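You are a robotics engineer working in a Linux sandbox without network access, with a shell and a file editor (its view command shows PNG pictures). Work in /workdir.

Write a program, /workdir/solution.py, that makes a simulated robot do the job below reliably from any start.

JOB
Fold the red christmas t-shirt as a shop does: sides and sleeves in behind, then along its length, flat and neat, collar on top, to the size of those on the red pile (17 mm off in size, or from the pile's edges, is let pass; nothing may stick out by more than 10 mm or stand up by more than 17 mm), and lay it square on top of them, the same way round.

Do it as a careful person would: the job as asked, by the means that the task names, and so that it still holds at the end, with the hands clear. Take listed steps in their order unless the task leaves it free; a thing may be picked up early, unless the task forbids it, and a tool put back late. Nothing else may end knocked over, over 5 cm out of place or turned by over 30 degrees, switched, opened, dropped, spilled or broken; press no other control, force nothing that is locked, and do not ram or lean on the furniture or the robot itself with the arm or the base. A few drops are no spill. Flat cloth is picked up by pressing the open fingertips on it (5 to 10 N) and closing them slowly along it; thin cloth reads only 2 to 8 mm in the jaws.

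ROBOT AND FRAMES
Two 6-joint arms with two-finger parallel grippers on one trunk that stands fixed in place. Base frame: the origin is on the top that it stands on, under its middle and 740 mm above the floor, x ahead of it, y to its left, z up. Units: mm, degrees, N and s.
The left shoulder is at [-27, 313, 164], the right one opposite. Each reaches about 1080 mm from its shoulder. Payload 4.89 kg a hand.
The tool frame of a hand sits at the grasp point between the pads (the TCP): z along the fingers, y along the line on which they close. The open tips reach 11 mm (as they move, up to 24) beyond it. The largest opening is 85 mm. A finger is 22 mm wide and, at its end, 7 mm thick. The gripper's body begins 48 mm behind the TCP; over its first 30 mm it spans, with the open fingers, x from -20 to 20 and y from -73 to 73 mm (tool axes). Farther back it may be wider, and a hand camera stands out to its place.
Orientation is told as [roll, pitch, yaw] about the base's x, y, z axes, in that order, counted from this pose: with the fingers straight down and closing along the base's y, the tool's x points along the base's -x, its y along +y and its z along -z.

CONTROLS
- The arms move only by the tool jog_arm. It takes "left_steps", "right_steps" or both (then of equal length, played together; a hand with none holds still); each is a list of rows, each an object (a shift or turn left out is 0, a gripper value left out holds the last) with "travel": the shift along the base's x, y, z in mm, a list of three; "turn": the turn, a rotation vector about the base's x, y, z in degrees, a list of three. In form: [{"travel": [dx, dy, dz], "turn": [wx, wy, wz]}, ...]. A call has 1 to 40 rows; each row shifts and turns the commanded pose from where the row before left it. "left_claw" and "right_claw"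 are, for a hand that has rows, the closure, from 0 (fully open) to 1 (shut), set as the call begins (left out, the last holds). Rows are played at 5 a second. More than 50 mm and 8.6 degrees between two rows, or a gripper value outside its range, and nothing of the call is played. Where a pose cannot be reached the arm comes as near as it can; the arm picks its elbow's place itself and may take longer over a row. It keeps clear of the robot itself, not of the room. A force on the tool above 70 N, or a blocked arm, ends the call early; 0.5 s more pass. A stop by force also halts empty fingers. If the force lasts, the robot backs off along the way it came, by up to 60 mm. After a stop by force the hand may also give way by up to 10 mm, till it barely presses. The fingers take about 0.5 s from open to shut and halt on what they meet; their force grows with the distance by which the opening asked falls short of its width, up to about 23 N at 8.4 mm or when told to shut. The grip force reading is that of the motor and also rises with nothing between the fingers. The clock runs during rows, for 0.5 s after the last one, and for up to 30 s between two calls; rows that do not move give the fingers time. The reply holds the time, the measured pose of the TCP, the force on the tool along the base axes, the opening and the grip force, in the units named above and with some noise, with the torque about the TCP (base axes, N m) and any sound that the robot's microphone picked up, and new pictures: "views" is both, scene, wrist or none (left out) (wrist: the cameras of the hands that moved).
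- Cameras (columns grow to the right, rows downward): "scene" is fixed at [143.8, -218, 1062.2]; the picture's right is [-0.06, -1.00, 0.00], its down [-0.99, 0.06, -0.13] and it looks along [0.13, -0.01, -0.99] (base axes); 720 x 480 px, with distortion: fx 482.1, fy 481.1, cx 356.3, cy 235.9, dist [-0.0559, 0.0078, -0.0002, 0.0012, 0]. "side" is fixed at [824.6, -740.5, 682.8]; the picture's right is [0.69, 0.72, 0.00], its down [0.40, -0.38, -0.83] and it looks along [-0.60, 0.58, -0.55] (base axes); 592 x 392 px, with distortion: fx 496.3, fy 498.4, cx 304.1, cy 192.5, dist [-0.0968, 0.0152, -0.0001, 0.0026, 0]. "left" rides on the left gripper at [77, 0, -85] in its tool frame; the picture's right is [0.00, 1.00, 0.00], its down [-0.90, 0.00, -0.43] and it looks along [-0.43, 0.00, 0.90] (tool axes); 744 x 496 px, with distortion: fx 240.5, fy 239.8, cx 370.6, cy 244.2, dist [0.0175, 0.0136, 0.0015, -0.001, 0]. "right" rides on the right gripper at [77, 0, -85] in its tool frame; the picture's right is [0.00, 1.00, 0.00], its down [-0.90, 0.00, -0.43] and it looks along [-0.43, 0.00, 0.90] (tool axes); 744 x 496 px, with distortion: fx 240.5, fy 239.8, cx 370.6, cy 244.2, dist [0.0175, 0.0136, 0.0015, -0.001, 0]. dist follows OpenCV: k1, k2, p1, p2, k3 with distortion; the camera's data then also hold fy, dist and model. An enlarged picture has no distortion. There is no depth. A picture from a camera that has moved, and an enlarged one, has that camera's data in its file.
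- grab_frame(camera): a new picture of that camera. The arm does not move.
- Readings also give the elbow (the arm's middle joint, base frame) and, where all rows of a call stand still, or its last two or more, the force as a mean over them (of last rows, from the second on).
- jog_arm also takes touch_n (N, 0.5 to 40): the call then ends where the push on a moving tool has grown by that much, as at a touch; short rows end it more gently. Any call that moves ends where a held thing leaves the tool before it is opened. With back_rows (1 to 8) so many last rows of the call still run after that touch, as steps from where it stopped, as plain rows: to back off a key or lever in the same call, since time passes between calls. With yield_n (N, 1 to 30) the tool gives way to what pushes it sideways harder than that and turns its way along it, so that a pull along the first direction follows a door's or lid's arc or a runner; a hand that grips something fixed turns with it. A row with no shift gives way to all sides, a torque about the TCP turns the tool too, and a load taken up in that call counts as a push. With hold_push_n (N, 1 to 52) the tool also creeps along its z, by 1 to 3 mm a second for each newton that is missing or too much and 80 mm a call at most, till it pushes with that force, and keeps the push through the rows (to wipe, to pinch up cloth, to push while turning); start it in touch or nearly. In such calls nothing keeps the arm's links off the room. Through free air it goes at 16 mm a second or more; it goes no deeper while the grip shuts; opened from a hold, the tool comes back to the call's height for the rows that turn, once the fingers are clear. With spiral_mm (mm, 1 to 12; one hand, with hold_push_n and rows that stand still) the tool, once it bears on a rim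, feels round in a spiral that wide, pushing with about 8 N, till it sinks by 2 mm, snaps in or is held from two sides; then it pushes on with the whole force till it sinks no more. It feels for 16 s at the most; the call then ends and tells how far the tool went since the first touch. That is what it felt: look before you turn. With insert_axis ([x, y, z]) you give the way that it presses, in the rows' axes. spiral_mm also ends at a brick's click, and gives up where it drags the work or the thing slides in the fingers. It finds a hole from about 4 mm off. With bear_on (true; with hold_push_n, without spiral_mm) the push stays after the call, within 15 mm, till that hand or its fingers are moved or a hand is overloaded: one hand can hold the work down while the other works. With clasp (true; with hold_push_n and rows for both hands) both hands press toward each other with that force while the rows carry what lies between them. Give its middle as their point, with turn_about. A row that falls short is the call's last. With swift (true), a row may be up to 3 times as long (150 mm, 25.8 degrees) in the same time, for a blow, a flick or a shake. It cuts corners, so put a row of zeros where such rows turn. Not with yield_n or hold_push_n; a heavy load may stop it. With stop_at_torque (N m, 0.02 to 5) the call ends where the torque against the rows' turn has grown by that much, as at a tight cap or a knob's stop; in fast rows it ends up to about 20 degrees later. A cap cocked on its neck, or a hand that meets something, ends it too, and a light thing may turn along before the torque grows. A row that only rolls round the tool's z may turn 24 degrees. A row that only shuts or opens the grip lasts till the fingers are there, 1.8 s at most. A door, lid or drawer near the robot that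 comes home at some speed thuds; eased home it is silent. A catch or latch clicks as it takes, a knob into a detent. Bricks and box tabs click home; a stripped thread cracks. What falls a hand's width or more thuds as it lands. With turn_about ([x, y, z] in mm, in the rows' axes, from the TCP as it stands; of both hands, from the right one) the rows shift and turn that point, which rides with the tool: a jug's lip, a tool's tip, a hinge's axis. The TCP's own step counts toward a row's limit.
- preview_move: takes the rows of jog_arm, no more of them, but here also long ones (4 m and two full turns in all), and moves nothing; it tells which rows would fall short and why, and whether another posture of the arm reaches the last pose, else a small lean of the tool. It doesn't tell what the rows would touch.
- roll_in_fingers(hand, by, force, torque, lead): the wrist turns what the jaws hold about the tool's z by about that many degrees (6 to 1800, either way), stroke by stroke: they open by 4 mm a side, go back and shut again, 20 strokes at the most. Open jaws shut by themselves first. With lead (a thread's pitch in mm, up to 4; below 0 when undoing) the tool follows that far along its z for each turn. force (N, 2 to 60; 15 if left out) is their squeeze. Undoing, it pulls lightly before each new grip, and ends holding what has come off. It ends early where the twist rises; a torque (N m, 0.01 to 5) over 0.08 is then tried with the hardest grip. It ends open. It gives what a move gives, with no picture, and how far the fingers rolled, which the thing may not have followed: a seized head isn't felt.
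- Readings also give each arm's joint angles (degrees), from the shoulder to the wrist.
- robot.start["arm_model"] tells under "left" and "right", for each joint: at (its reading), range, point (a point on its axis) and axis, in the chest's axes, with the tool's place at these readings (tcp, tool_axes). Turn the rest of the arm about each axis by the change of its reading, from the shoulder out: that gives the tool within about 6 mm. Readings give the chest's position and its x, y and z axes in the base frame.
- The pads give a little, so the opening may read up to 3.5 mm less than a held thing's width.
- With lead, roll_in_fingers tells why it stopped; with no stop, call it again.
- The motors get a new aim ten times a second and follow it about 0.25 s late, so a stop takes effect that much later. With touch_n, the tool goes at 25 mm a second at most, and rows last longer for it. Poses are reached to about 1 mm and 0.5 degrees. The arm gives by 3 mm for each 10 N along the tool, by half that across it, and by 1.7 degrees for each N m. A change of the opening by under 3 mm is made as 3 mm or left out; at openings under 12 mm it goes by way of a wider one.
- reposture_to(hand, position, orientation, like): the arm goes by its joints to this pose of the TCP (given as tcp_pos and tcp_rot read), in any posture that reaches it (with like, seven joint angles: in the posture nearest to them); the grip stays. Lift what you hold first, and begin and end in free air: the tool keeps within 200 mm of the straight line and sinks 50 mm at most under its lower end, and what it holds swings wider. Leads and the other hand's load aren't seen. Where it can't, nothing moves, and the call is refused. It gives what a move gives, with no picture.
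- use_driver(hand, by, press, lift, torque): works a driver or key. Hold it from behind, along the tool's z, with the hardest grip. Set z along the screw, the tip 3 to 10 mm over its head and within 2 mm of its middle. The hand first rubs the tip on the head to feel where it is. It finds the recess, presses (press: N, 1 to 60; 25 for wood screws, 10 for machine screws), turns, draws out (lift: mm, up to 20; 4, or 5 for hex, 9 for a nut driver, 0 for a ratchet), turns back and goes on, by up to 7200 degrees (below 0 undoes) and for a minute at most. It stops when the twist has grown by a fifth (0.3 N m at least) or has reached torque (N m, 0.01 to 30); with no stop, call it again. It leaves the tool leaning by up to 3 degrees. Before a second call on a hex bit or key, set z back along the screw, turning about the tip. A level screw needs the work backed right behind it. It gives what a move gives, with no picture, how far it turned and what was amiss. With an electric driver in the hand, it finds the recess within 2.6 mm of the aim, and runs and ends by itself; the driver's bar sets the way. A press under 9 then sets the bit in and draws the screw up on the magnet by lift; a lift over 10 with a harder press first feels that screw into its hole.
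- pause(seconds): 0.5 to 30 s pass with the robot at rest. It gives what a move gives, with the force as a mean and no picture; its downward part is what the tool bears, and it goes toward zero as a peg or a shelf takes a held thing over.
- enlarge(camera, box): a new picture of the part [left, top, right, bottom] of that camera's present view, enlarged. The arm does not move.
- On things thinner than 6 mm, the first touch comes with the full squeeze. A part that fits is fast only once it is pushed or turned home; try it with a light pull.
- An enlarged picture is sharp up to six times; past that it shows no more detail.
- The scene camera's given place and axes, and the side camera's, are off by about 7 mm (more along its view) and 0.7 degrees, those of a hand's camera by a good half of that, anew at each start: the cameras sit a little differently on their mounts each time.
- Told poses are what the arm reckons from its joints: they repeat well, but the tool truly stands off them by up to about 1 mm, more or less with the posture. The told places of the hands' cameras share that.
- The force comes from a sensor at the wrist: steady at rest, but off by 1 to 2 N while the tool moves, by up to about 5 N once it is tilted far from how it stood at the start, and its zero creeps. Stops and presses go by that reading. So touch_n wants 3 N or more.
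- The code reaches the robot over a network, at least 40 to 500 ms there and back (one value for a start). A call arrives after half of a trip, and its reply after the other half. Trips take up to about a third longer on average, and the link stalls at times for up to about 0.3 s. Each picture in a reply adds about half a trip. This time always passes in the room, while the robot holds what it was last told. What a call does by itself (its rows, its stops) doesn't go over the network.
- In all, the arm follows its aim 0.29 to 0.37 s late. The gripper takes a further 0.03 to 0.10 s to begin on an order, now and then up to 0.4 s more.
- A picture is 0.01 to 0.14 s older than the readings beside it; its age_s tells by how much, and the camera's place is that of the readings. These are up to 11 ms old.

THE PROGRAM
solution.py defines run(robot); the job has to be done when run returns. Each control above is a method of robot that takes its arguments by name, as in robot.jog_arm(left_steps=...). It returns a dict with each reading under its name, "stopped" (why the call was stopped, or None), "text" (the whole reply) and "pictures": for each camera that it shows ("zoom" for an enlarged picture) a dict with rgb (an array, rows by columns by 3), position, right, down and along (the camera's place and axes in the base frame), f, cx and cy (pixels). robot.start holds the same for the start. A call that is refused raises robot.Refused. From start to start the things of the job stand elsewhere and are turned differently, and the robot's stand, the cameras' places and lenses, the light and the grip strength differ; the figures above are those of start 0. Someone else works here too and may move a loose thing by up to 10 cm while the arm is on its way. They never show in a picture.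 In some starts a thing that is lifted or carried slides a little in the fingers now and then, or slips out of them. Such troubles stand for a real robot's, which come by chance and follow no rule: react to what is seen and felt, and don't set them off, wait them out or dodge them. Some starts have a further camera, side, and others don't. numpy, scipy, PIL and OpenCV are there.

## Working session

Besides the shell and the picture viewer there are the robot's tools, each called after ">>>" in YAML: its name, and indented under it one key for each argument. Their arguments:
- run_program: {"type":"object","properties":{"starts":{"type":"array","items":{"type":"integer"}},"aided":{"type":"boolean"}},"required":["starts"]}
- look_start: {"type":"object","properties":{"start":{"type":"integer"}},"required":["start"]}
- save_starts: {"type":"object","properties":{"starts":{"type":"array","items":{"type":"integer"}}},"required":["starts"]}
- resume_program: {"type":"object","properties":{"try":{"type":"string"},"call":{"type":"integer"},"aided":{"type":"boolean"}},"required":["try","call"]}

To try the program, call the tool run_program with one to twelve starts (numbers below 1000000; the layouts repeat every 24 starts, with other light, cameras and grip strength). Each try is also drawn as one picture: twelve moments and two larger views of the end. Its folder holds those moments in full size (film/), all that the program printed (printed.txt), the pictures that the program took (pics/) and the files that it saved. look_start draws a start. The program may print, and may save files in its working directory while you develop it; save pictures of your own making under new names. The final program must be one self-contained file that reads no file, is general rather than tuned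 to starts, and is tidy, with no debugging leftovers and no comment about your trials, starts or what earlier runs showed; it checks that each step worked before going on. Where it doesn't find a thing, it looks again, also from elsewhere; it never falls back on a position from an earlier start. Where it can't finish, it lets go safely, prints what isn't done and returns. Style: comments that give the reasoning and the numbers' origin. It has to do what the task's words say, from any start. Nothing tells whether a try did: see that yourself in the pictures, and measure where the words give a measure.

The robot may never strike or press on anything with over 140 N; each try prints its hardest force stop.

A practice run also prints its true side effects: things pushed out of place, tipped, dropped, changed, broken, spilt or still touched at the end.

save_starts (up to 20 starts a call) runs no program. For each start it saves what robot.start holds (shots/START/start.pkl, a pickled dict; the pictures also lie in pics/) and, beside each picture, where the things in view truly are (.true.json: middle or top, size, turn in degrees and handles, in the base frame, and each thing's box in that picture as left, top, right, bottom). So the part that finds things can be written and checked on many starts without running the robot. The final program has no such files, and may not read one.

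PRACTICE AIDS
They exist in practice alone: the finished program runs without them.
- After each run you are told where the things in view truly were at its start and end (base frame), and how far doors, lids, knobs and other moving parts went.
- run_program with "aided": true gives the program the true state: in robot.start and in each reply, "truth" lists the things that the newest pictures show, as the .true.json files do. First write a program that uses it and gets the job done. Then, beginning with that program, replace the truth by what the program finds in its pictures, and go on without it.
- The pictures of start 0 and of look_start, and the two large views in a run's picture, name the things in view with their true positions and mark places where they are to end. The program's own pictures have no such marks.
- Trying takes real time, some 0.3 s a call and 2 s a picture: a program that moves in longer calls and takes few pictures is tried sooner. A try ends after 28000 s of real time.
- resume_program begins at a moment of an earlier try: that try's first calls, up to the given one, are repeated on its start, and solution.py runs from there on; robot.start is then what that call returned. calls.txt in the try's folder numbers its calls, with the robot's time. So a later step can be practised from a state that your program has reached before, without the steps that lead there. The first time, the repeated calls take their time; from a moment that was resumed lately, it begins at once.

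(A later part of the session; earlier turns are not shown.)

```bash
cd /workdir && cat src/d_see.py src/e_table.py
```

```text
# ---------------------------------------------------------------------------
# Seeing. Pictures are redrawn as maps of a level plane, in base coordinates.
# ---------------------------------------------------------------------------

CELL = 1.5                      # mm; about a hand camera's pixel from 360 mm
MAP = np.stack(np.meshgrid(np.arange(-150, 720, CELL), np.arange(-680, 680, CELL), indexing="ij"), -1)
SPACING = 4.0                   # mm between the points of an outline


class Frame:
    """A place and a direction on the table: w counts along it, u to its right."""

    def __init__(self, origin, axis):
        self.origin, self.axis = np.array(origin, float), unit(axis)
        self.right = -across(self.axis)

    def __call__(self, u, w):
        return self.origin + np.multiply.outer(u, self.right) + np.multiply.outer(w, self.axis)

    def local(self, points):
        return (points - self.origin) @ np.stack([self.right, self.axis], -1)


class Box(Frame):
    """The smallest rectangle round some points, its axis nearest to `hint`."""

    def __init__(self, points, hint):
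        turn = cv2.minAreaRect(points.astype(np.float32))[2]
        axes = heading(turn + 90.0 * np.arange(4))
        super().__init__((0, 0), axes[np.argmax(axes @ hint)])
        inside = self.local(points)
        self.origin = self(*(inside.min(0) + inside.max(0)) / 2)
        self.size = np.ptp(inside, axis=0)

    def corners(self, margin=0.0):
        return self(*(np.array([[-1, -1], [1, -1], [1, 1], [-1, 1]]) * (self.size / 2 + margin)).T)

    def distance(self, points):
        """How far points lie outside the rectangle (below 0 inside)."""
        out = np.abs(self.local(points)) - self.size / 2
        return length(np.maximum(out, 0)) + np.minimum(out.max(-1), 0)


def cells(points):
    """Points as OpenCV wants them on a map."""
    return np.round((points - MAP[0, 0]) / CELL)[..., ::-1].astype(np.int32)


def filled(polygon):
    return cv2.fillPoly(np.zeros(MAP.shape[:2], np.uint8), [cells(polygon)], 1) > 0


def resampled(loop):
    """A closed line as evenly spaced points, anticlockwise."""
    if (across(loop) * np.roll(loop, -1, 0)).sum() < 0:
        loop = loop[::-1]
    loop = np.r_[loop, loop[:1]]
    arc = np.r_[0, np.cumsum(length(np.diff(loop, axis=0)))]
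    steps = np.arange(0, arc[-1] - SPACING / 2, SPACING)
    return np.stack([np.interp(steps, arc, loop[:, k]) for k in (0, 1)], -1)


def outward(loop, reach=2):
    return -across(unit(np.roll(loop, -reach, 0) - np.roll(loop, reach, 0)))


def outlines(mask, least_area):
    """The outlines of a mask's patches, largest first."""
    found = cv2.findContours(mask.astype(np.uint8), cv2.RETR_EXTERNAL, cv2.CHAIN_APPROX_NONE)[0]
    loops = []
    for contour in sorted(found, key=cv2.contourArea, reverse=True):
        if cv2.contourArea(contour) * CELL ** 2 >= least_area:
            loop = MAP[contour[:, 0, 1], contour[:, 0, 0]]
            loop = resampled(ndimage.gaussian_filter1d(loop, 1.0, axis=0, mode="wrap"))
            loops.append(loop + outward(loop) * CELL / 2)   # the contour runs through the last cells inside
    return loops


def redness(rgb):
    """About 0.7 on the cloth and near 0 on the table, in light and shade alike."""
    return (rgb[..., 0] - rgb[..., 1:].max(-1)) / (rgb[..., 0] + 8)


RED = 0.3                       # the redness of an even mix of cloth and table


class View:
    """A picture with its camera; `mount` corrects the camera's told place
    (mm) and axes (degrees), and `balls` are the robot's links at the time."""

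    def __init__(self, picture, mount=np.zeros(6), balls=STAND_BALLS, radii=STAND_RADIUS):
        self.picture, self.balls, self.radii = picture, balls, radii
        axes = np.stack([picture[k] for k in ("right", "down", "along")], -1)
        self.place = picture["position"] + axes @ mount[:3]
        self.axes = axes @ Rotation.from_rotvec(mount[3:], degrees=True).as_matrix()
        self.maps = {}

    def pixels(self, points, z):
        p = self.picture
        ray = (points - self.place[:2]) @ self.axes[:2] + (z - self.place[2]) * self.axes[2]
        x, y = (ray[..., k] / np.maximum(ray[..., 2], 1) for k in (0, 1))
        k1, k2, p1, p2, k3 = p.get("dist", np.zeros(5))
        r2 = np.minimum(x * x + y * y, 5)
        scale = 1 + r2 * (k1 + r2 * (k2 + r2 * k3))
        return (p["f"] * (x * scale + 2 * p1 * x * y + p2 * (r2 + 2 * x * x)) + p["cx"],
                p.get("fy", p["f"]) * (y * scale + p1 * (r2 + 2 * y * y) + 2 * p2 * x * y) + p["cy"])

    def map(self, z):
        """The colours of the plane at height z; black outside the picture."""
        if z not in self.maps:
            columns, rows = (np.float32(v) for v in self.pixels(MAP, z))
            rgb = cv2.remap(np.float32(self.picture["rgb"]), columns, rows, cv2.INTER_LINEAR)
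            self.maps[z] = cv2.GaussianBlur(rgb, (0, 0), 0.8)
        return self.maps[z]

    def red(self, z):
        return ndimage.binary_opening(redness(self.map(z)) > RED)

    def shows(self, points, z):
        """Whether points are in the picture and not behind the robot."""
        columns, rows = self.pixels(points, z)
        height, width = self.picture["rgb"].shape[:2]
        rays = np.c_[points, np.full(len(points), z)] - self.place
        balls = self.balls - self.place
        depth = unit(rays) @ balls.T
        hidden = ((depth > self.radii + 40) & (depth < length(rays)[:, None])
                  & (length(balls) ** 2 - depth ** 2 < self.radii ** 2)).any(1)
        return ~hidden & (columns > 5) & (columns < width - 5) & (rows > 5) & (rows < height - 5)

    def onto(self, points, z, new_z):
        """Where points of the map at height z lie if they truly are at new_z."""
        return self.place[:2] + (points - self.place[:2]) * (new_z - self.place[2]) / (z - self.place[2])

    def trees(self, z):
        """The middles of the printed trees: green patches on a white disc."""
        rgb = self.map(z)
        green = (rgb[..., 1] - rgb[..., 0]) / (rgb[..., 1] + 8) > 0.13
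        green &= rgb[..., 1] > rgb[..., 2]
        labels, count = ndimage.label(ndimage.binary_closing(ndimage.binary_opening(green), iterations=5))
        areas = np.bincount(labels.ravel()) * CELL ** 2
        return [MAP[labels == k].mean(0) for k in range(1, count + 1) if 500 < areas[k] < 5000]


# ---------------------------------------------------------------------------
# The shirt and the pile
# ---------------------------------------------------------------------------

# Half of the shirt as it lies flat, measured in pictures: u from its middle
# line, w from its hem.
HEM_CORNER, ARMPIT, CUFF_CORNER = np.array([160.0, 0]), np.array([162.0, 257]), np.array([200.0, 250])
SLEEVE_TIP, SHOULDER, NECK = np.array([243.0, 338]), np.array([130.0, 400]), np.array([47.0, 437])
HALF = np.array([HEM_CORNER, ARMPIT, CUFF_CORNER, SLEEVE_TIP, SHOULDER, NECK, (25, 429), (0, 427)])
PATTERN = resampled(np.r_[HALF, HALF[-2::-1] * (-1, 1)])
PRINT_RADIUS, PRINT_W = 67.0, 280.0
FOLDED = np.array([182.0, 222.0])   # only to know the pile by; its size is then measured


def find_pile(view, z):
    """Among the printed trees, the one that a red rectangle surrounds best:
    (score from 0 to 1, the tree's place, the rectangle), or None."""
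    u, w = (g.ravel() for g in np.meshgrid(np.arange(-125, 126, 6.0), np.arange(-145, 146, 6.0)))
    tree_w = -55.0                  # the tree lies this far from the pile's middle, away from the collar
    out = np.maximum(np.abs(u) - FOLDED[0] / 2, np.abs(w) - FOLDED[1] / 2)
    disc = np.hypot(u, w - tree_w) - PRINT_RADIUS
    inside, outside = (out < -6) & (disc > 6) & (w < 90), (out > 8) | (disc < -8)
    red, best = view.red(z), None
    for tree in view.trees(z):
        for turn in range(0, 360, 4):
            frame = Frame(tree - tree_w * heading(turn), heading(turn))
            column, row = np.clip(cells(frame(u, w)), 0, np.array(red.shape[::-1]) - 1).T
            score = red[row, column][inside].mean() - red[row, column][outside].mean()
            if best is None or score > best[0]:
                best = score, tree, frame
    if best is None:
        return None
    return best[0], best[1], Box(best[2](*(FOLDED / 2 * [[-1, -1], [1, -1], [1, 1], [-1, 1]]).T), best[2].axis)


def fit_pattern(outline, seen, flat_x, expected=None):
    """Lay the flat pattern on an outline so that as much of it as possible
    agrees, near the expected frame if there is one. Only between the two
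    flat_x need the cloth lie flat. Gives the pattern's frame and, for each of
    its points, how far off it is."""
    seen = seen & (outline[:, 0] > flat_x[0])
    tree, normals, pattern_normals = spatial.cKDTree(outline), outward(outline), outward(PATTERN)

    def compare(frame):
        points = frame(*PATTERN.T)
        turned = frame(*pattern_normals.T) - frame.origin
        off, nearest = tree.query(points)
        agrees = seen[nearest] & ((turned * normals[nearest]).sum(1) > 0.7)
        return points, nearest, np.where(agrees, off, 99)

    def settle(frame):
        for tolerance in (20, 14, 10, 7, 7):
            points, nearest, off = compare(frame)
            weight, normal, middle = np.exp(-(off / tolerance) ** 2 / 2), normals[nearest], points.mean(0)
            rows = np.c_[normal, (across(points - middle) * normal).sum(1) / 200]
            error = ((outline[nearest] - points) * normal).sum(1)
            step = np.linalg.solve((rows.T * weight) @ rows + 0.5 * np.eye(3), (rows.T * weight) @ error)
            frame = Frame(frame.origin + step[:2] + across(frame.origin - middle) * step[2] / 200,
                          frame.axis + across(frame.axis) * step[2] / 200)
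        points, _, off = compare(frame)
        stray = depth_in(PATTERN, frame.local(outline)) < -25
        missing = (depth_in(outline, points) < -20) & (points[:, 0] > flat_x[0] + 30) & (points[:, 0] < flat_x[1])
        return np.exp(-(off / 8) ** 2 / 2).sum() - 0.3 * stray.sum() - 0.4 * missing.sum(), frame, off

    if expected:
        return settle(expected)[1:]
    # Start wherever 160 mm of the outline look like the pattern round a corner.
    window, count = np.arange(-20, 21), len(outline)
    pieces = (outline @ (1, 1j))[(np.arange(count)[:, None] + window) % count]
    middles = pieces.mean(1)
    pieces = pieces - middles[:, None]
    fits = []
    for corner in [c * (side, 1) for c in (HEM_CORNER, SLEEVE_TIP, NECK) for side in (-1, 1)]:
        piece = (PATTERN @ (1, 1j))[(np.argmin(length(PATTERN - corner)) + window) % len(PATTERN)]
        match = pieces @ np.conj(piece - piece.mean())
        misfit = (np.abs(pieces) ** 2).sum(1) - 2 * np.abs(match)
        dips = np.flatnonzero(misfit == ndimage.minimum_filter1d(misfit, 15, mode="wrap"))
        for k in dips[np.argsort(misfit[dips])][:4]:
            turn = match[k] / abs(match[k])
            origin = middles[k] - turn * piece.mean()
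            fits.append(settle(Frame((origin.real, origin.imag), (-turn.imag, turn.real))))
    return max(fits, key=lambda fit: fit[0])[1:]


def depth_in(loop, points):
    """How far points lie inside an outline (below 0 outside)."""
    distance, nearest = spatial.cKDTree(loop).query(points)
    return distance * np.sign(((loop[nearest] - points) * outward(loop)[nearest]).sum(-1))


CLOTH_Z = 3.0                   # the height of a flat shirt's outline


class Sight:
    """The shirt in one picture: its outline, and which points of it are true
    edges rather than the end of what shows."""

    def __init__(self, view, red, outline, seen):
        self.view, self.red, self.outline, self.seen = view, red, outline, seen
        self.middle = MAP[filled(outline)].mean(0)
        self.frame = self.off = None

    def fit(self, flat_x, expected=None):
        self.frame, self.off = fit_pattern(self.outline, self.seen, flat_x, expected)
        snap_sight(self)  # DEV

    def agreement(self, part):
        """The share of a part of the pattern that the outline follows."""
        return (self.off[part] < 9).mean()

    def print_shows(self):
        """Whether the outline encloses much that is not red."""
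        inside = ndimage.binary_erosion(filled(self.outline), iterations=5)
        return (inside & ~self.red).sum() * CELL ** 2 > 2500

    def tip(self, k):
        """Outline point k as a tip: its place and the way into the cloth."""
        near = self.outline[(k + np.arange(-12, 13)) % len(self.outline)]
        return self.outline[k], unit(near.mean(0) - self.outline[k])

    def farthest(self, direction, near, reach):
        """The outline's tip in a direction, within reach of a place; or None."""
        close = length(self.outline - near) < reach
        if close.any():
            return self.tip(np.argmax(np.where(close, self.outline @ direction, -np.inf)))
        return None

    def corner(self, local):
        """The outline's tip at a corner of the pattern, if that corner lies flat."""
        place, near = self.frame(*local), length(PATTERN - local) < 50
        tip = self.farthest(self.frame(*unit(local - (0, 200))) - self.frame.origin, place, 50)
        if tip is None:
            return None
        # A pleat may have shifted the corner; it then still has the pattern's shape.
        off = spatial.cKDTree(self.outline[self.seen]).query(self.frame(*PATTERN[near].T) + tip[0] - place)[0]
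        return tip if self.agreement(near) > 0.6 or (off < 8).mean() > 0.85 else None

    def tips(self):
        """The outline's tips, those that stand out most first."""
        chord = (np.roll(self.outline, 10, 0) + np.roll(self.outline, -10, 0)) / 2
        score = length(self.outline - self.middle) + 2 * ((self.outline - chord) * outward(self.outline)).sum(1)
        score = np.where(ndimage.minimum_filter1d(self.seen, 5, mode="wrap"), score, 0)
        peaks = np.flatnonzero((score == ndimage.maximum_filter1d(score, 21, mode="wrap")) & (score > 0))
        return [self.tip(k) for k in peaks[np.argsort(-score[peaks])]]


class Table:
    """The table's far end, the pile and the shirt, as the hand cameras show them."""

    def __init__(self, arms):
        self.arms, self.mounts = arms, np.zeros((2, 6))
        self.fence(520.0)           # room for a first look; the far side may be a wall
        views = [self.look(np.array([260.0, 110 * s]), 380, hand, 90 * s) for hand, s in ((0, 1), (1, -1))]
        self.find_end(views)
        self.top = 40.0             # a first guess at the pile's height
        self.search_pile(views)
        self.calibrate()
        self.measure_pile()

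    def fence(self, wall):
        # A wall behind the robot is out of the cameras' sight; it can be no
        # nearer than the pole of the scene camera, which leans back to x = -205.
        self.wall = wall
        self.arms.walls = [(np.array([1.0, 0, 0]), wall - 8), (np.array([-1.0, 0, 0]), 205.0)]

    def look(self, place, z, hand=None, yaw=0.0):
        """A picture of a place, with the fingertips at height z. A lean of 15
        degrees and this lead put the place in the middle of what the fingers
        leave free."""
        arms = self.arms
        hand = int(place[1] < 0) if hand is None else hand
        tips = np.minimum(place + heading(yaw) * (63 + 0.14 * z), (self.wall - 130, np.inf))
        goals = {hand: at(tips, z, yaw, 15 * heading(yaw), VIEWING)}
        if 1 - hand not in arms.holding:
            goals[1 - hand] = parked(1 - hand, np.clip(arms.poses[1 - hand, 3], -100, 100))
        arms.gaps[hand] = OPEN
        arms.play(arms.way_to({h: [goal] for h, goal in goals.items()}), rest=1)
        arms.read_back()
        picture = arms.robot.grab_frame(camera=HANDS[hand])["pictures"][HANDS[hand]]
        balls = np.concatenate([arm_shape(h, arms.poses[h], arms.gaps[h])[0] for h in (0, 1)] + [STAND_BALLS])
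        # The radii hold a safety margin of about a fifth that hides nothing.
        return View(picture, self.mounts[hand], balls, 0.8 * np.r_[BALL_RADIUS, BALL_RADIUS, STAND_RADIUS])

    def find_end(self, views):
        """The table ends where the colour steps most along x: at the dark foot
        of a wall, or at an edge beyond which the bluish floor shows."""
        part = (MAP[:, 0, 0] > 330)[:, None], np.abs(MAP[0, :, 1]) < 330
        part = np.ix_(np.flatnonzero(part[0]), np.flatnonzero(part[1])[::6])
        places, steps = MAP[part], []
        for view in views:
            rgb = view.map(0)[part]
            bare = view.shows(places.reshape(-1, 2), 0).reshape(places.shape[:2])
            bare = ndimage.binary_erosion(bare & (redness(rgb) < RED) & (rgb.min(-1) > 40), np.ones((9, 1)))
            step = ndimage.gaussian_filter1d(np.log(rgb + 5), 2, axis=0, order=1)
            steps.append(np.ma.masked_array(step, np.dstack([~bare] * 3)))
        steps = np.ma.concatenate(steps, 1)
        profile = np.ma.median(steps, axis=1).filled(0) * (steps.count(1) > 10)
        k = np.argmax(length(profile))
        red, _, blue = profile[max(k - 10, 0):k + 10].sum(0)
        self.end = places[k, 0, 0]
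        # Blue gains about 18 % on red over an edge, and nothing on a wall.
        self.fence(2000.0 if blue - red > 0.08 else self.end - 8)
        log("end", self.end, float(blue - red))  # DEV

    def search_pile(self, views):
        """Find the pile in these pictures, or else in pictures from elsewhere."""
        places = [np.array([x, y]) for x in (180.0, 380.0) for y in (250.0, -250.0)]
        while True:
            found = [f for f in (find_pile(view, self.top) for view in views) if f and f[0] > 0.55]
            if found:
                _, self.tree, self.pile = max(found, key=lambda f: f[0])
                return
            if not places:
                raise Trouble("the pile is not to be seen")
            views = [self.look(places.pop(0), 380)]

    def calibrate(self):
        """Both cameras look at the pile's tree from several sides. That gives
        the errors of their mounts, and the pile's height."""
        # Seen from the table's middle, the tree is not behind the nearer arm's shoulder.
        sights, place = [], np.array([max(self.tree[0], 240), self.tree[1] - 80 * np.sign(self.tree[1])])
        stations = ((90, 320, (0, 0)), (0, 220, (-60, -100)), (0, 220, (-60, 100)), (-90, 320, (0, 0)))
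        for hand, (yaw, z, shift) in itertools.product((0, 1), stations):
            try:
                view = self.look(place + shift, z, hand, yaw * (1, -1)[hand])
            except Trouble:
                continue
            sights += [(hand, view.picture, np.array(view.pixels(tree, self.top)))
                       for tree in view.trees(self.top) if length(tree - self.tree) < 30
                       and view.shows(tree + 32 * heading(np.arange(0.0, 360, 45)), self.top).all()]

        def misfit(x):
            # The mounts err by about 4 mm and 0.4 degrees; a tree is found to 0.5 px.
            mounts = x[3:].reshape(2, 6)
            errors = [(View(picture, mounts[hand]).pixels(x[:2], x[2]) - pixel) / 0.5 for hand, picture, pixel in sights]
            return np.concatenate(errors + [(x[:3] - start[:3]) / 30, (mounts / [3, 3, 3, 0.3, 0.3, 0.3]).ravel()])

        start = np.r_[self.tree, self.top, np.zeros(12)]
        best = optimize.least_squares(misfit, start, loss="soft_l1", f_scale=2).x
        self.tree, self.top, self.mounts = best[:2], best[2], best[3:].reshape(2, 6)
        log("calib", len(sights), best, misfit(best)[:2 * len(sights)] / 2)  # DEV

    def measure_pile(self):
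        """The pile's top, from straight above, where its sides don't show."""
        for _ in range(3):
            view = self.look(self.pile.origin + (10, 0), 300)
            found = find_pile(view, self.top)
            if not found or found[0] < 0.55:
                self.search_pile([])
                continue
            moved = length(found[2].origin - self.pile.origin)
            _, self.tree, self.pile = found
            patch = outlines(view.red(self.top) & filled(self.pile.corners(14)), 0)[0]
            if moved < 40 and view.shows(patch, self.top).mean() > 0.9:
                self.pile = Box(patch, self.pile.axis)
                break
        # The shirt is folded on the other side of the table, beyond `border`.
        self.side = -np.sign(self.pile.origin[1])
        self.border = (self.side * self.pile.corners()[:, 1]).max()
        log("pile", self.pile.origin, float(angle(self.pile.axis)) - 90, self.pile.size, self.top, self.tree, self.pile.local(self.tree))  # DEV
        snap("pile", view, self.top, self.pile.origin, 160, [self.pile.corners()])  # DEV

    def place(self, x, out):
        """The place at x, `out` mm to the working side."""
        return np.array([x, self.side * out], float)

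    def resting_place(self):
        """Where the shirt is put down after trouble."""
        return self.place(min(320, self.end - 130), self.border + 230)

    def sight(self, view, z=CLOTH_Z):
        """The largest red patch beside the pile, or None."""
        corners = self.pile.corners(8)
        corners = np.r_[view.onto(corners, self.top, z), view.onto(self.pile.corners(14), 0, z)]
        pile = filled(cv2.convexHull(np.float32(corners))[:, 0])
        red = view.red(z)
        loops = outlines(red & ~pile, 3000)
        if not loops:
            return None
        outline = loops[0]
        beside = outline + 7 * outward(outline)
        column, row = np.clip(cells(beside), 0, np.array(red.shape[::-1]) - 1).T
        seen = view.shows(beside, z) & ~pile[row, column] & (outline[:, 0] < self.end - 3)
        return Sight(view, red, outline, seen)

    def shirt(self, place, z=380, edge_z=CLOTH_Z, name="shirt"):
        """Look at the shirt; again if it is elsewhere or partly out of sight."""
        elsewhere = [self.place(x, out) for x, out in ((280, 250), (280, -50), (280, -330), (80, 200))]
        for _ in range(6):
            sight = self.sight(self.look(place, z), edge_z)
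            if sight is None:
                if not elsewhere:
                    break
                place, z = elsewhere.pop(0), 380
            elif sight.seen.all() or length(sight.middle - place) < 70:
                sight.name, sight.z = name, edge_z  # DEV
                return sight
            else:
                place = sight.middle
        raise Trouble("the shirt is not to be seen")
```

```bash
cd /workdir && cat src/f_spread.py
```

```text
# ---------------------------------------------------------------------------
# Spreading the shirt: flat, face down, its hem towards the pile's side
# ---------------------------------------------------------------------------

SIDES = np.array([[-1, 1], [1, 1]])


def both(places, z, yaws, lean=(0, 0), give=HOLDING):
    """Waypoints for two hands."""
    return np.array([at(place, height, yaw, lean, give)
                     for place, height, yaw in zip(places, np.broadcast_to(z, 2), np.broadcast_to(yaws, 2))])


def spanning(middle, direction, span):
    """Two places `span` apart, the second in that direction (degrees) from the first."""
    return middle + np.outer((-0.5, 0.5), span * heading(direction))


def closing(direction):
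    """The yaw at which the jaws close along a direction."""
    return angle(direction) + 90


class Spreader:
    """A heap is opened in steps. Held up by a tip, its lowest point is another
    corner; laid out between those two, it shows further corners; and laid out
    by the corners of its hem, it comes to lie flat."""

    def __init__(self, table):
        self.table, self.arms = table, table.arms
        self.layouts, self.tries = self.find_layouts(), 0
        self.forget()

    def forget(self):
        # For each end just let go: where it lies, and where it would lie if taut.
        # Between the ends and the robot the cloth is bunched up, till `flat_from`.
        self.ends, self.flat_from = [], -np.inf

    def spread(self, place):
        self.forget()
        by_sleeves = False
        for _ in range(P["lays"]):
            if self.arms.reply["time_s"] > P["tmax"]: raise Done  # DEV
            sight = self.table.shirt(place)
            sight.fit((self.flat_from, self.table.end))
            ready = self.is_ready(sight)
            if ready and P["hvs"]: ready = False  # DEV
            if ready:
                return sight
            hem, sleeves = self.corners(sight, HEM_CORNER), self.corners(sight, SLEEVE_TIP)
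            if self.ends and not all(sleeves) and (sight.outline[:, 0] > self.table.end - 8).sum() * SPACING > 150:
                # Only the hem is this wide, and it was laid too far out: once more by the same ends.
                sleeves = [sight.farthest(unit(end - sight.middle), end, 60) for end, _ in self.ends]
            tips = self.tips(sight)
            log("spread", sight.agreement(slice(None)), [c is not None for c in hem + sleeves], sight.print_shows())  # DEV
            self.forget()
            # What one lay by the sleeves did not open, a second one won't.
            by_sleeves = all(sleeves) and not all(hem) and not by_sleeves
            try:
                if all(hem):
                    place = self.lay_by_hem(sight, hem)
                elif by_sleeves:
                    place = self.lay_by_sleeves(sleeves)
                else:
                    place = self.lay_by_tail(tips)
            except Trouble as why:
                print("Trying again:", why)
                log("TROUBLE", why, traceback.extract_tb(why.__traceback__)[1:][-4:])  # DEV
                place = self.table.resting_place()
                self.arms.set_down(place)
        raise Trouble("the shirt does not come to lie flat")

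    def is_ready(self, sight):
        table, frame = self.table, sight.frame
        on_table = frame(*PATTERN.T)[:, 0] < table.end - 12
        trunk = on_table & ((PATTERN[:, 1] < 220) | (np.abs(PATTERN[:, 0]) < 105))
        log("ready?", sight.agreement(trunk), frame.origin, float(angle(frame.axis)), sight.print_shows())  # DEV
        off = length(frame.origin - self.layouts[1].origin)
        return (sight.agreement(trunk) > 0.75 and not sight.print_shows() and frame.axis[1] * table.side > 0.9
                and (off < 25 or off < 70 and can_fold(table, frame, 50)))

    def corners(self, sight, corner):
        """The tips at the pattern's two corners of a kind. A corner counts if
        it lies flat, or if it is one that a hand has just let go."""
        tips, share = [], sight.agreement(slice(None))
        for local in SIDES * corner:
            place, tip = sight.frame(*local), sight.corner(local)
            if share < 0.22 or place[0] < self.flat_from:
                tip = None
            if tip is None and share > 0.55 and place[0] > self.table.end - 15:
                tip = place, unit(sight.middle - place)         # it hangs over the edge
            for end, taut in self.ends if tip is None and share >= 0.22 else ():
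                if abs(taut[1] - place[1]) < 60 and -50 < taut[0] - place[0] < 180:
                    tip = sight.farthest(unit(end - sight.middle), end, 60)
            tips.append(tip)
        return tips

    def tips(self, sight):
        """Tips to hang the shirt from, the most promising first."""
        tips = [tip for tip in sight.tips() if tip[0][0] < self.table.end - 15]
        if self.flat_from > 0:
            # What hung lowest between the hands is a corner that neither held.
            apex = sight.farthest(np.array([1.0, 0]), sight.middle, 400)
            flat = [sight.corner(local) for local in SIDES * HEM_CORNER if sight.frame(*local)[0] > self.flat_from]
            return [tip for tip in flat + [apex] if tip and tip[0][0] < self.table.end - 15][:1] + tips

        # From the collar both hem corners hang equally low and would be caught
        # together; of a heap's two ends, the blunter is less likely the collar.
        def bluntness(tip):
            return (filled(sight.outline) & (length(MAP - tip[0]) < 45)).sum()

        tips = sorted(tips[:2], key=bluntness, reverse=True) + tips[2:4]
        self.tries += 1     # after a try that led nowhere, another tip comes first
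        return [tips[k] for k in np.roll(np.arange(len(tips)), 1 - self.tries)]

    def lay_by_tail(self, tips):
        """Hang the shirt from one tip, trail it over the table, and take its tail too."""
        table, arms = self.table, self.arms
        holder, outwards = int(table.side < 0), table.place(0, 1)
        x, out = min(380, table.end - 100, table.wall - 180), table.border + 120
        for tip, inward in tips:
            with contextlib.suppress(Trouble):
                choice = arms.choose([[at(tip + 12 * inward, z, closing(inward), give=give)]
                                      for z, give in ((0, PINCHING), (130, ALOFT))], 40, [(holder,)])
                log("tip", tip, inward)  # DEV
                arms.pinch(choice, -inward, 2)
                break
        else:
            raise Trouble("no tip of the shirt is in reach")
        yaw = 90 if arms.poses[holder, 3] > 0 else -90
        # The shirt's longest diagonal is 525 mm. The tail is dragged a little,
        # so that corners which hang at different lengths come apart.
        arms.move({holder: [arms.here(holder, (0, 0, 130), ALOFT)] + [
            at(table.place(x, out + far), z, yaw, give=ALOFT)
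            for far, z in ((0, 540), (20, 490), (120, 400), (250, 320), (380, 260))]})
        for bite in (P["tbite"], 13, 18):
            arms.check_hold()
            tail = table.sight(table.look(table.place(x - 30, out + 40), 280, 1 - holder))
            if tail: snap("tail", tail.view, 3, table.place(x, out + 100), 200)  # DEV
            # Nearer to the holding hand the cloth is in the air.
            tail = tail and tail.farthest(-outwards, table.place(x, out + 30), 200)
            if not tail:
                raise Trouble("the shirt's tail is not to be seen")
            tip, inward = tail
            log("tail", tip, inward)  # DEV
            with contextlib.suppress(Missed):
                arms.pinch(arms.choose([[at(tip + bite * inward, 0, closing(inward), give=PINCHING)]], P["tgap"], [(1 - holder,)]), -inward)
                break
        else:
            raise Trouble("the shirt's tail can't be caught")
        span = length(arms.poses[0, :3] - arms.poses[1, :3]) - 15
        places = spanning(self.hanging_place(), -90, span)
        yaws = np.floor(arms.poses[:, 3] / 180) * 180 + 90
        arms.follow([[arms.here(h, (0, 0, 100 * (h != holder)), ALOFT) for h in (0, 1)],
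                     both(places, 380, yaws, give=ALOFT)])
        # Only a diagonal is this long; the other sleeve then hangs 312 mm below it.
        span = arms.stretch(540)
        return self.lay_towards_robot(span, 312 if span > 480 else 270)

    def lay_by_sleeves(self, sleeves):
        tips, inward = (np.array(v) for v in zip(*sleeves))
        grasps = tips + 12 * inward
        grasps[:, 0] = np.minimum(grasps[:, 0], self.table.end - 22)
        middle, direction, span = grasps.mean(0), angle(grasps[1] - grasps[0]), length(grasps[1] - grasps[0]) - 30
        turn = (-direction) % 180 - 90
        yaws = closing(inward)
        last_yaws = np.floor((yaws + turn) / 180) * 180 + 90
        way = [both(grasps, 0, yaws, give=PINCHING), both(spanning(middle, direction, span), 150, yaws, give=ALOFT)]
        way += [both(spanning(middle + t * (self.hanging_place() - middle), direction + t * turn, span),
                     380, yaws + t * (last_yaws - yaws), give=ALOFT) for t in (0.5, 1)]
        choice = self.arms.choose(way, 36, [(0, 1) if grasps[0, 1] > grasps[1, 1] else (1, 0)])
        self.arms.pinch(choice, -inward)
        self.arms.follow(choice.way[1:])
        return self.lay_towards_robot(self.arms.stretch(540), SLEEVE_TIP[1] + 8)

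    def hanging_place(self):
        return self.table.place(min(400, self.table.wall - 130), self.table.border + 215)

    def lay_towards_robot(self, span, depth):
        """Draw the shirt, which hangs `depth` below the hands, over the table
        so that its lower edge lies flat."""
        table, arms = self.table, self.arms
        out, yaws, span = table.border + 215, arms.poses[:, 3], span - 12
        far, last_span = min(table.end - 35, table.wall - 110, 510), min(span - 50, 330)
        # The outer hand has to keep 205 mm from the base of its arm.
        beside = max(BASES[0, 1] - (out + last_span / 2), 0)
        near = max(BASES[0, 0] + np.sqrt(max(205 ** 2 - beside ** 2, 0)), 185) + 15
        # Trailing cloth sags so that each mm of height costs about 0.68 mm of
        # its length. The hands stop pulling where its edge has come to `far`.
        last_z = np.clip((depth - (far - near)) / 0.68, 45, 260)
        way = [both(spanning(table.place(x, out), -90, apart), z, yaws, give=ALOFT)
               for x, z, apart in ((far + 30, 370, span), (far + 30, 310, span),
                                   ((far + near) / 2, (310 + last_z) / 2, span - 10),
                                   (near, last_z, min(span - 30, 380)), (near - 15, 22, last_span))]
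        arms.follow(way)
        self.ends = list(zip(way[-1][:, :2], spanning(table.place(near - 15, out), -90, span + 40)))
        self.flat_from = near + 10
        log("laid", float(near), float(far), float(last_z))  # DEV
        arms.release(gap=25)
        return table.place((far + near) / 2 - 30, out)

    def find_layouts(self):
        """Where the shirt shall lie, its hem beside the pile: first with both
        hem corners on the table, then as much farther out as folding needs."""
        table = self.table
        out, layouts = max(table.border + 28, -110), []
        for x in np.arange(min(table.end - 178, table.wall - 280, 330), min(table.wall - 230, 390), 15):
            # The collar touches down far enough out to pass the nearest arm's shoulder.
            layouts.append(Frame(table.place(x, out), table.place(min(x + P["tilt"], 410, table.wall - 195) - x, 455)))
            if can_fold(table, layouts[-1], 30):
                break
        log("layouts", layouts[0].origin, layouts[-1].origin, layouts[-1].axis)  # DEV
        return layouts[0], layouts[-1]

    def lay_by_hem(self, sight, hem):
        table, arms, frame = self.table, self.arms, sight.frame
        flat = sight.agreement(slice(None)) > 0.55
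        hv = P["hvs"].pop(0) if flat and P["hvs"] else P["hv"]  # DEV
        bite, gap, splay, back, inset = ((10, 30, 0, 0, 13), (5, 24, 0, 0, 13), (12, 30, 45, 1, 0), (12, 30, 45, 0, 0), (8, 26, 25, 1, 7))[hv]
        log("hv", hv)  # DEV
        sides = np.array([-1, 1])
        inward = heading(angle(frame.axis) + sides * splay)
        held = (bite + gap / 2) * np.cos(np.radians(splay))
        grasps = np.array([tip for tip, _ in hem]) + bite * inward - np.outer(sides * inset, frame.right)
        grasps[:, 0] = np.minimum(grasps[:, 0], table.end - 20)
        middle, direction = grasps.mean(0), angle(grasps[1] - grasps[0])
        span = min(length(grasps[1] - grasps[0]), 2 * HEM_CORNER[0] - 26)
        goal, axis = self.layouts[int(flat)].origin, self.layouts[int(flat)].axis
        # The collar touches down 470 mm from the hem's place and is then drawn a little.
        top, yaw = goal + 490 * axis, closing(frame.axis)
        lifted = middle + 100 * frame.axis

        def rising(turn):
            return [both(grasps, 0, yaw + sides * splay, give=PINCHING),
                    both(spanning(middle + 50 * frame.axis, direction, span - 20), 150, yaw, give=ALOFT)] + [
                both(spanning(lifted + t * (top - lifted), direction + share * turn, span - 20), z, yaw + share * turn, give=ALOFT)
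                for t, share, z in ((0.1, 0.25, 400), (0.3, 0.6, 450), (0.65, 0.9, 450))]

        def laying(direction, span, yaws):
            # The hem's edge ends `held` beyond the fingertips.
            turned = sides * np.sign(heading(direction) @ -across(axis)) * splay * back
            return [both(spanning(goal + (held + far) * axis, direction, span), z, yaws + share * turned, -lean * P["lean"] * axis, give)
                    for far, z, lean, share, give in ((465, 440, 1, 0, ALOFT), (465, 395, 1, 0, ALOFT), (340, 340, 1, 0, ALOFT),
                                                      (170, 190, 0.8, 0.3, ALOFT), (50, 50, 0.5, 0.8, ALOFT), (0, 8, 0.3, 1, HOLDING))]

        # Drawn with its trunk trailing as it now lies, the shirt keeps its upper
        # face up; after half a turn more it shows the other. If the face is not
        # known, the easier way is taken.
        keep = wrap(angle(axis) - angle(frame.axis))
        worth = 0 if not flat else 1000 if sight.print_shows() else -1000
        choices = []
        for turn, bonus in ((keep, -worth), (keep - 180, worth), (keep + 180, worth)):
            # The arm on the working side ends at the nearer corner, or the arms would cross.
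            order = (0, 1) if (heading(direction + turn)[0] > 0) == (table.side > 0) else (1, 0)
            try:
                if abs(turn) < (215 if flat else 150):
                    choice = arms.choose(rising(turn) + laying(direction + turn, span, yaw + turn), gap, [order])
                    choices.append((choice.cost - bonus, turn, choice))
            except Trouble:
                continue
        if not choices:
            raise Trouble("the hem is out of reach")
        _, turn, choice = min(choices, key=lambda c: c[0])
        log("hem", float(keep), float(turn), worth, choice.hands, goal, axis)  # DEV

        def spanned(way, span):
            way = way.copy()
            way[..., :2] = way[..., :2].mean(1, keepdims=True) + unit(way[..., :2] - way[:, ::-1, :2]) * span / 2
            return way

        arms.pinch(choice, -inward)
        arms.follow([*choice.way[1:5], *spanned(choice.way[5:6], span - 20)])
        span = arms.stretch(2 * HEM_CORNER[0]) - 8
        arms.follow(spanned(choice.way[6:], span), step=35)
        self.ends = [(place, place) for place in arms.poses[:, :2].copy()]
        # The leading finger's corner is 22 mm from the hand's middle, and must not touch the pile.
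        places = arms.poses[arms.holding, :2]
        outward = -axis * np.cos(np.radians(splay * back)) + unit(places - places[::-1]) * np.sin(np.radians(splay * back))
        strokes = np.arange(0, held + 21, 5.0)
        free = table.pile.distance(places[:, None] + strokes[:, None] * outward[:, None]) > 32
        log("wipes", np.max(strokes * free.cumprod(1), axis=1))  # DEV
        arms.release(np.max(strokes * free.cumprod(1), axis=1)[:, None] * outward, 25)
        return goal + 210 * axis
```

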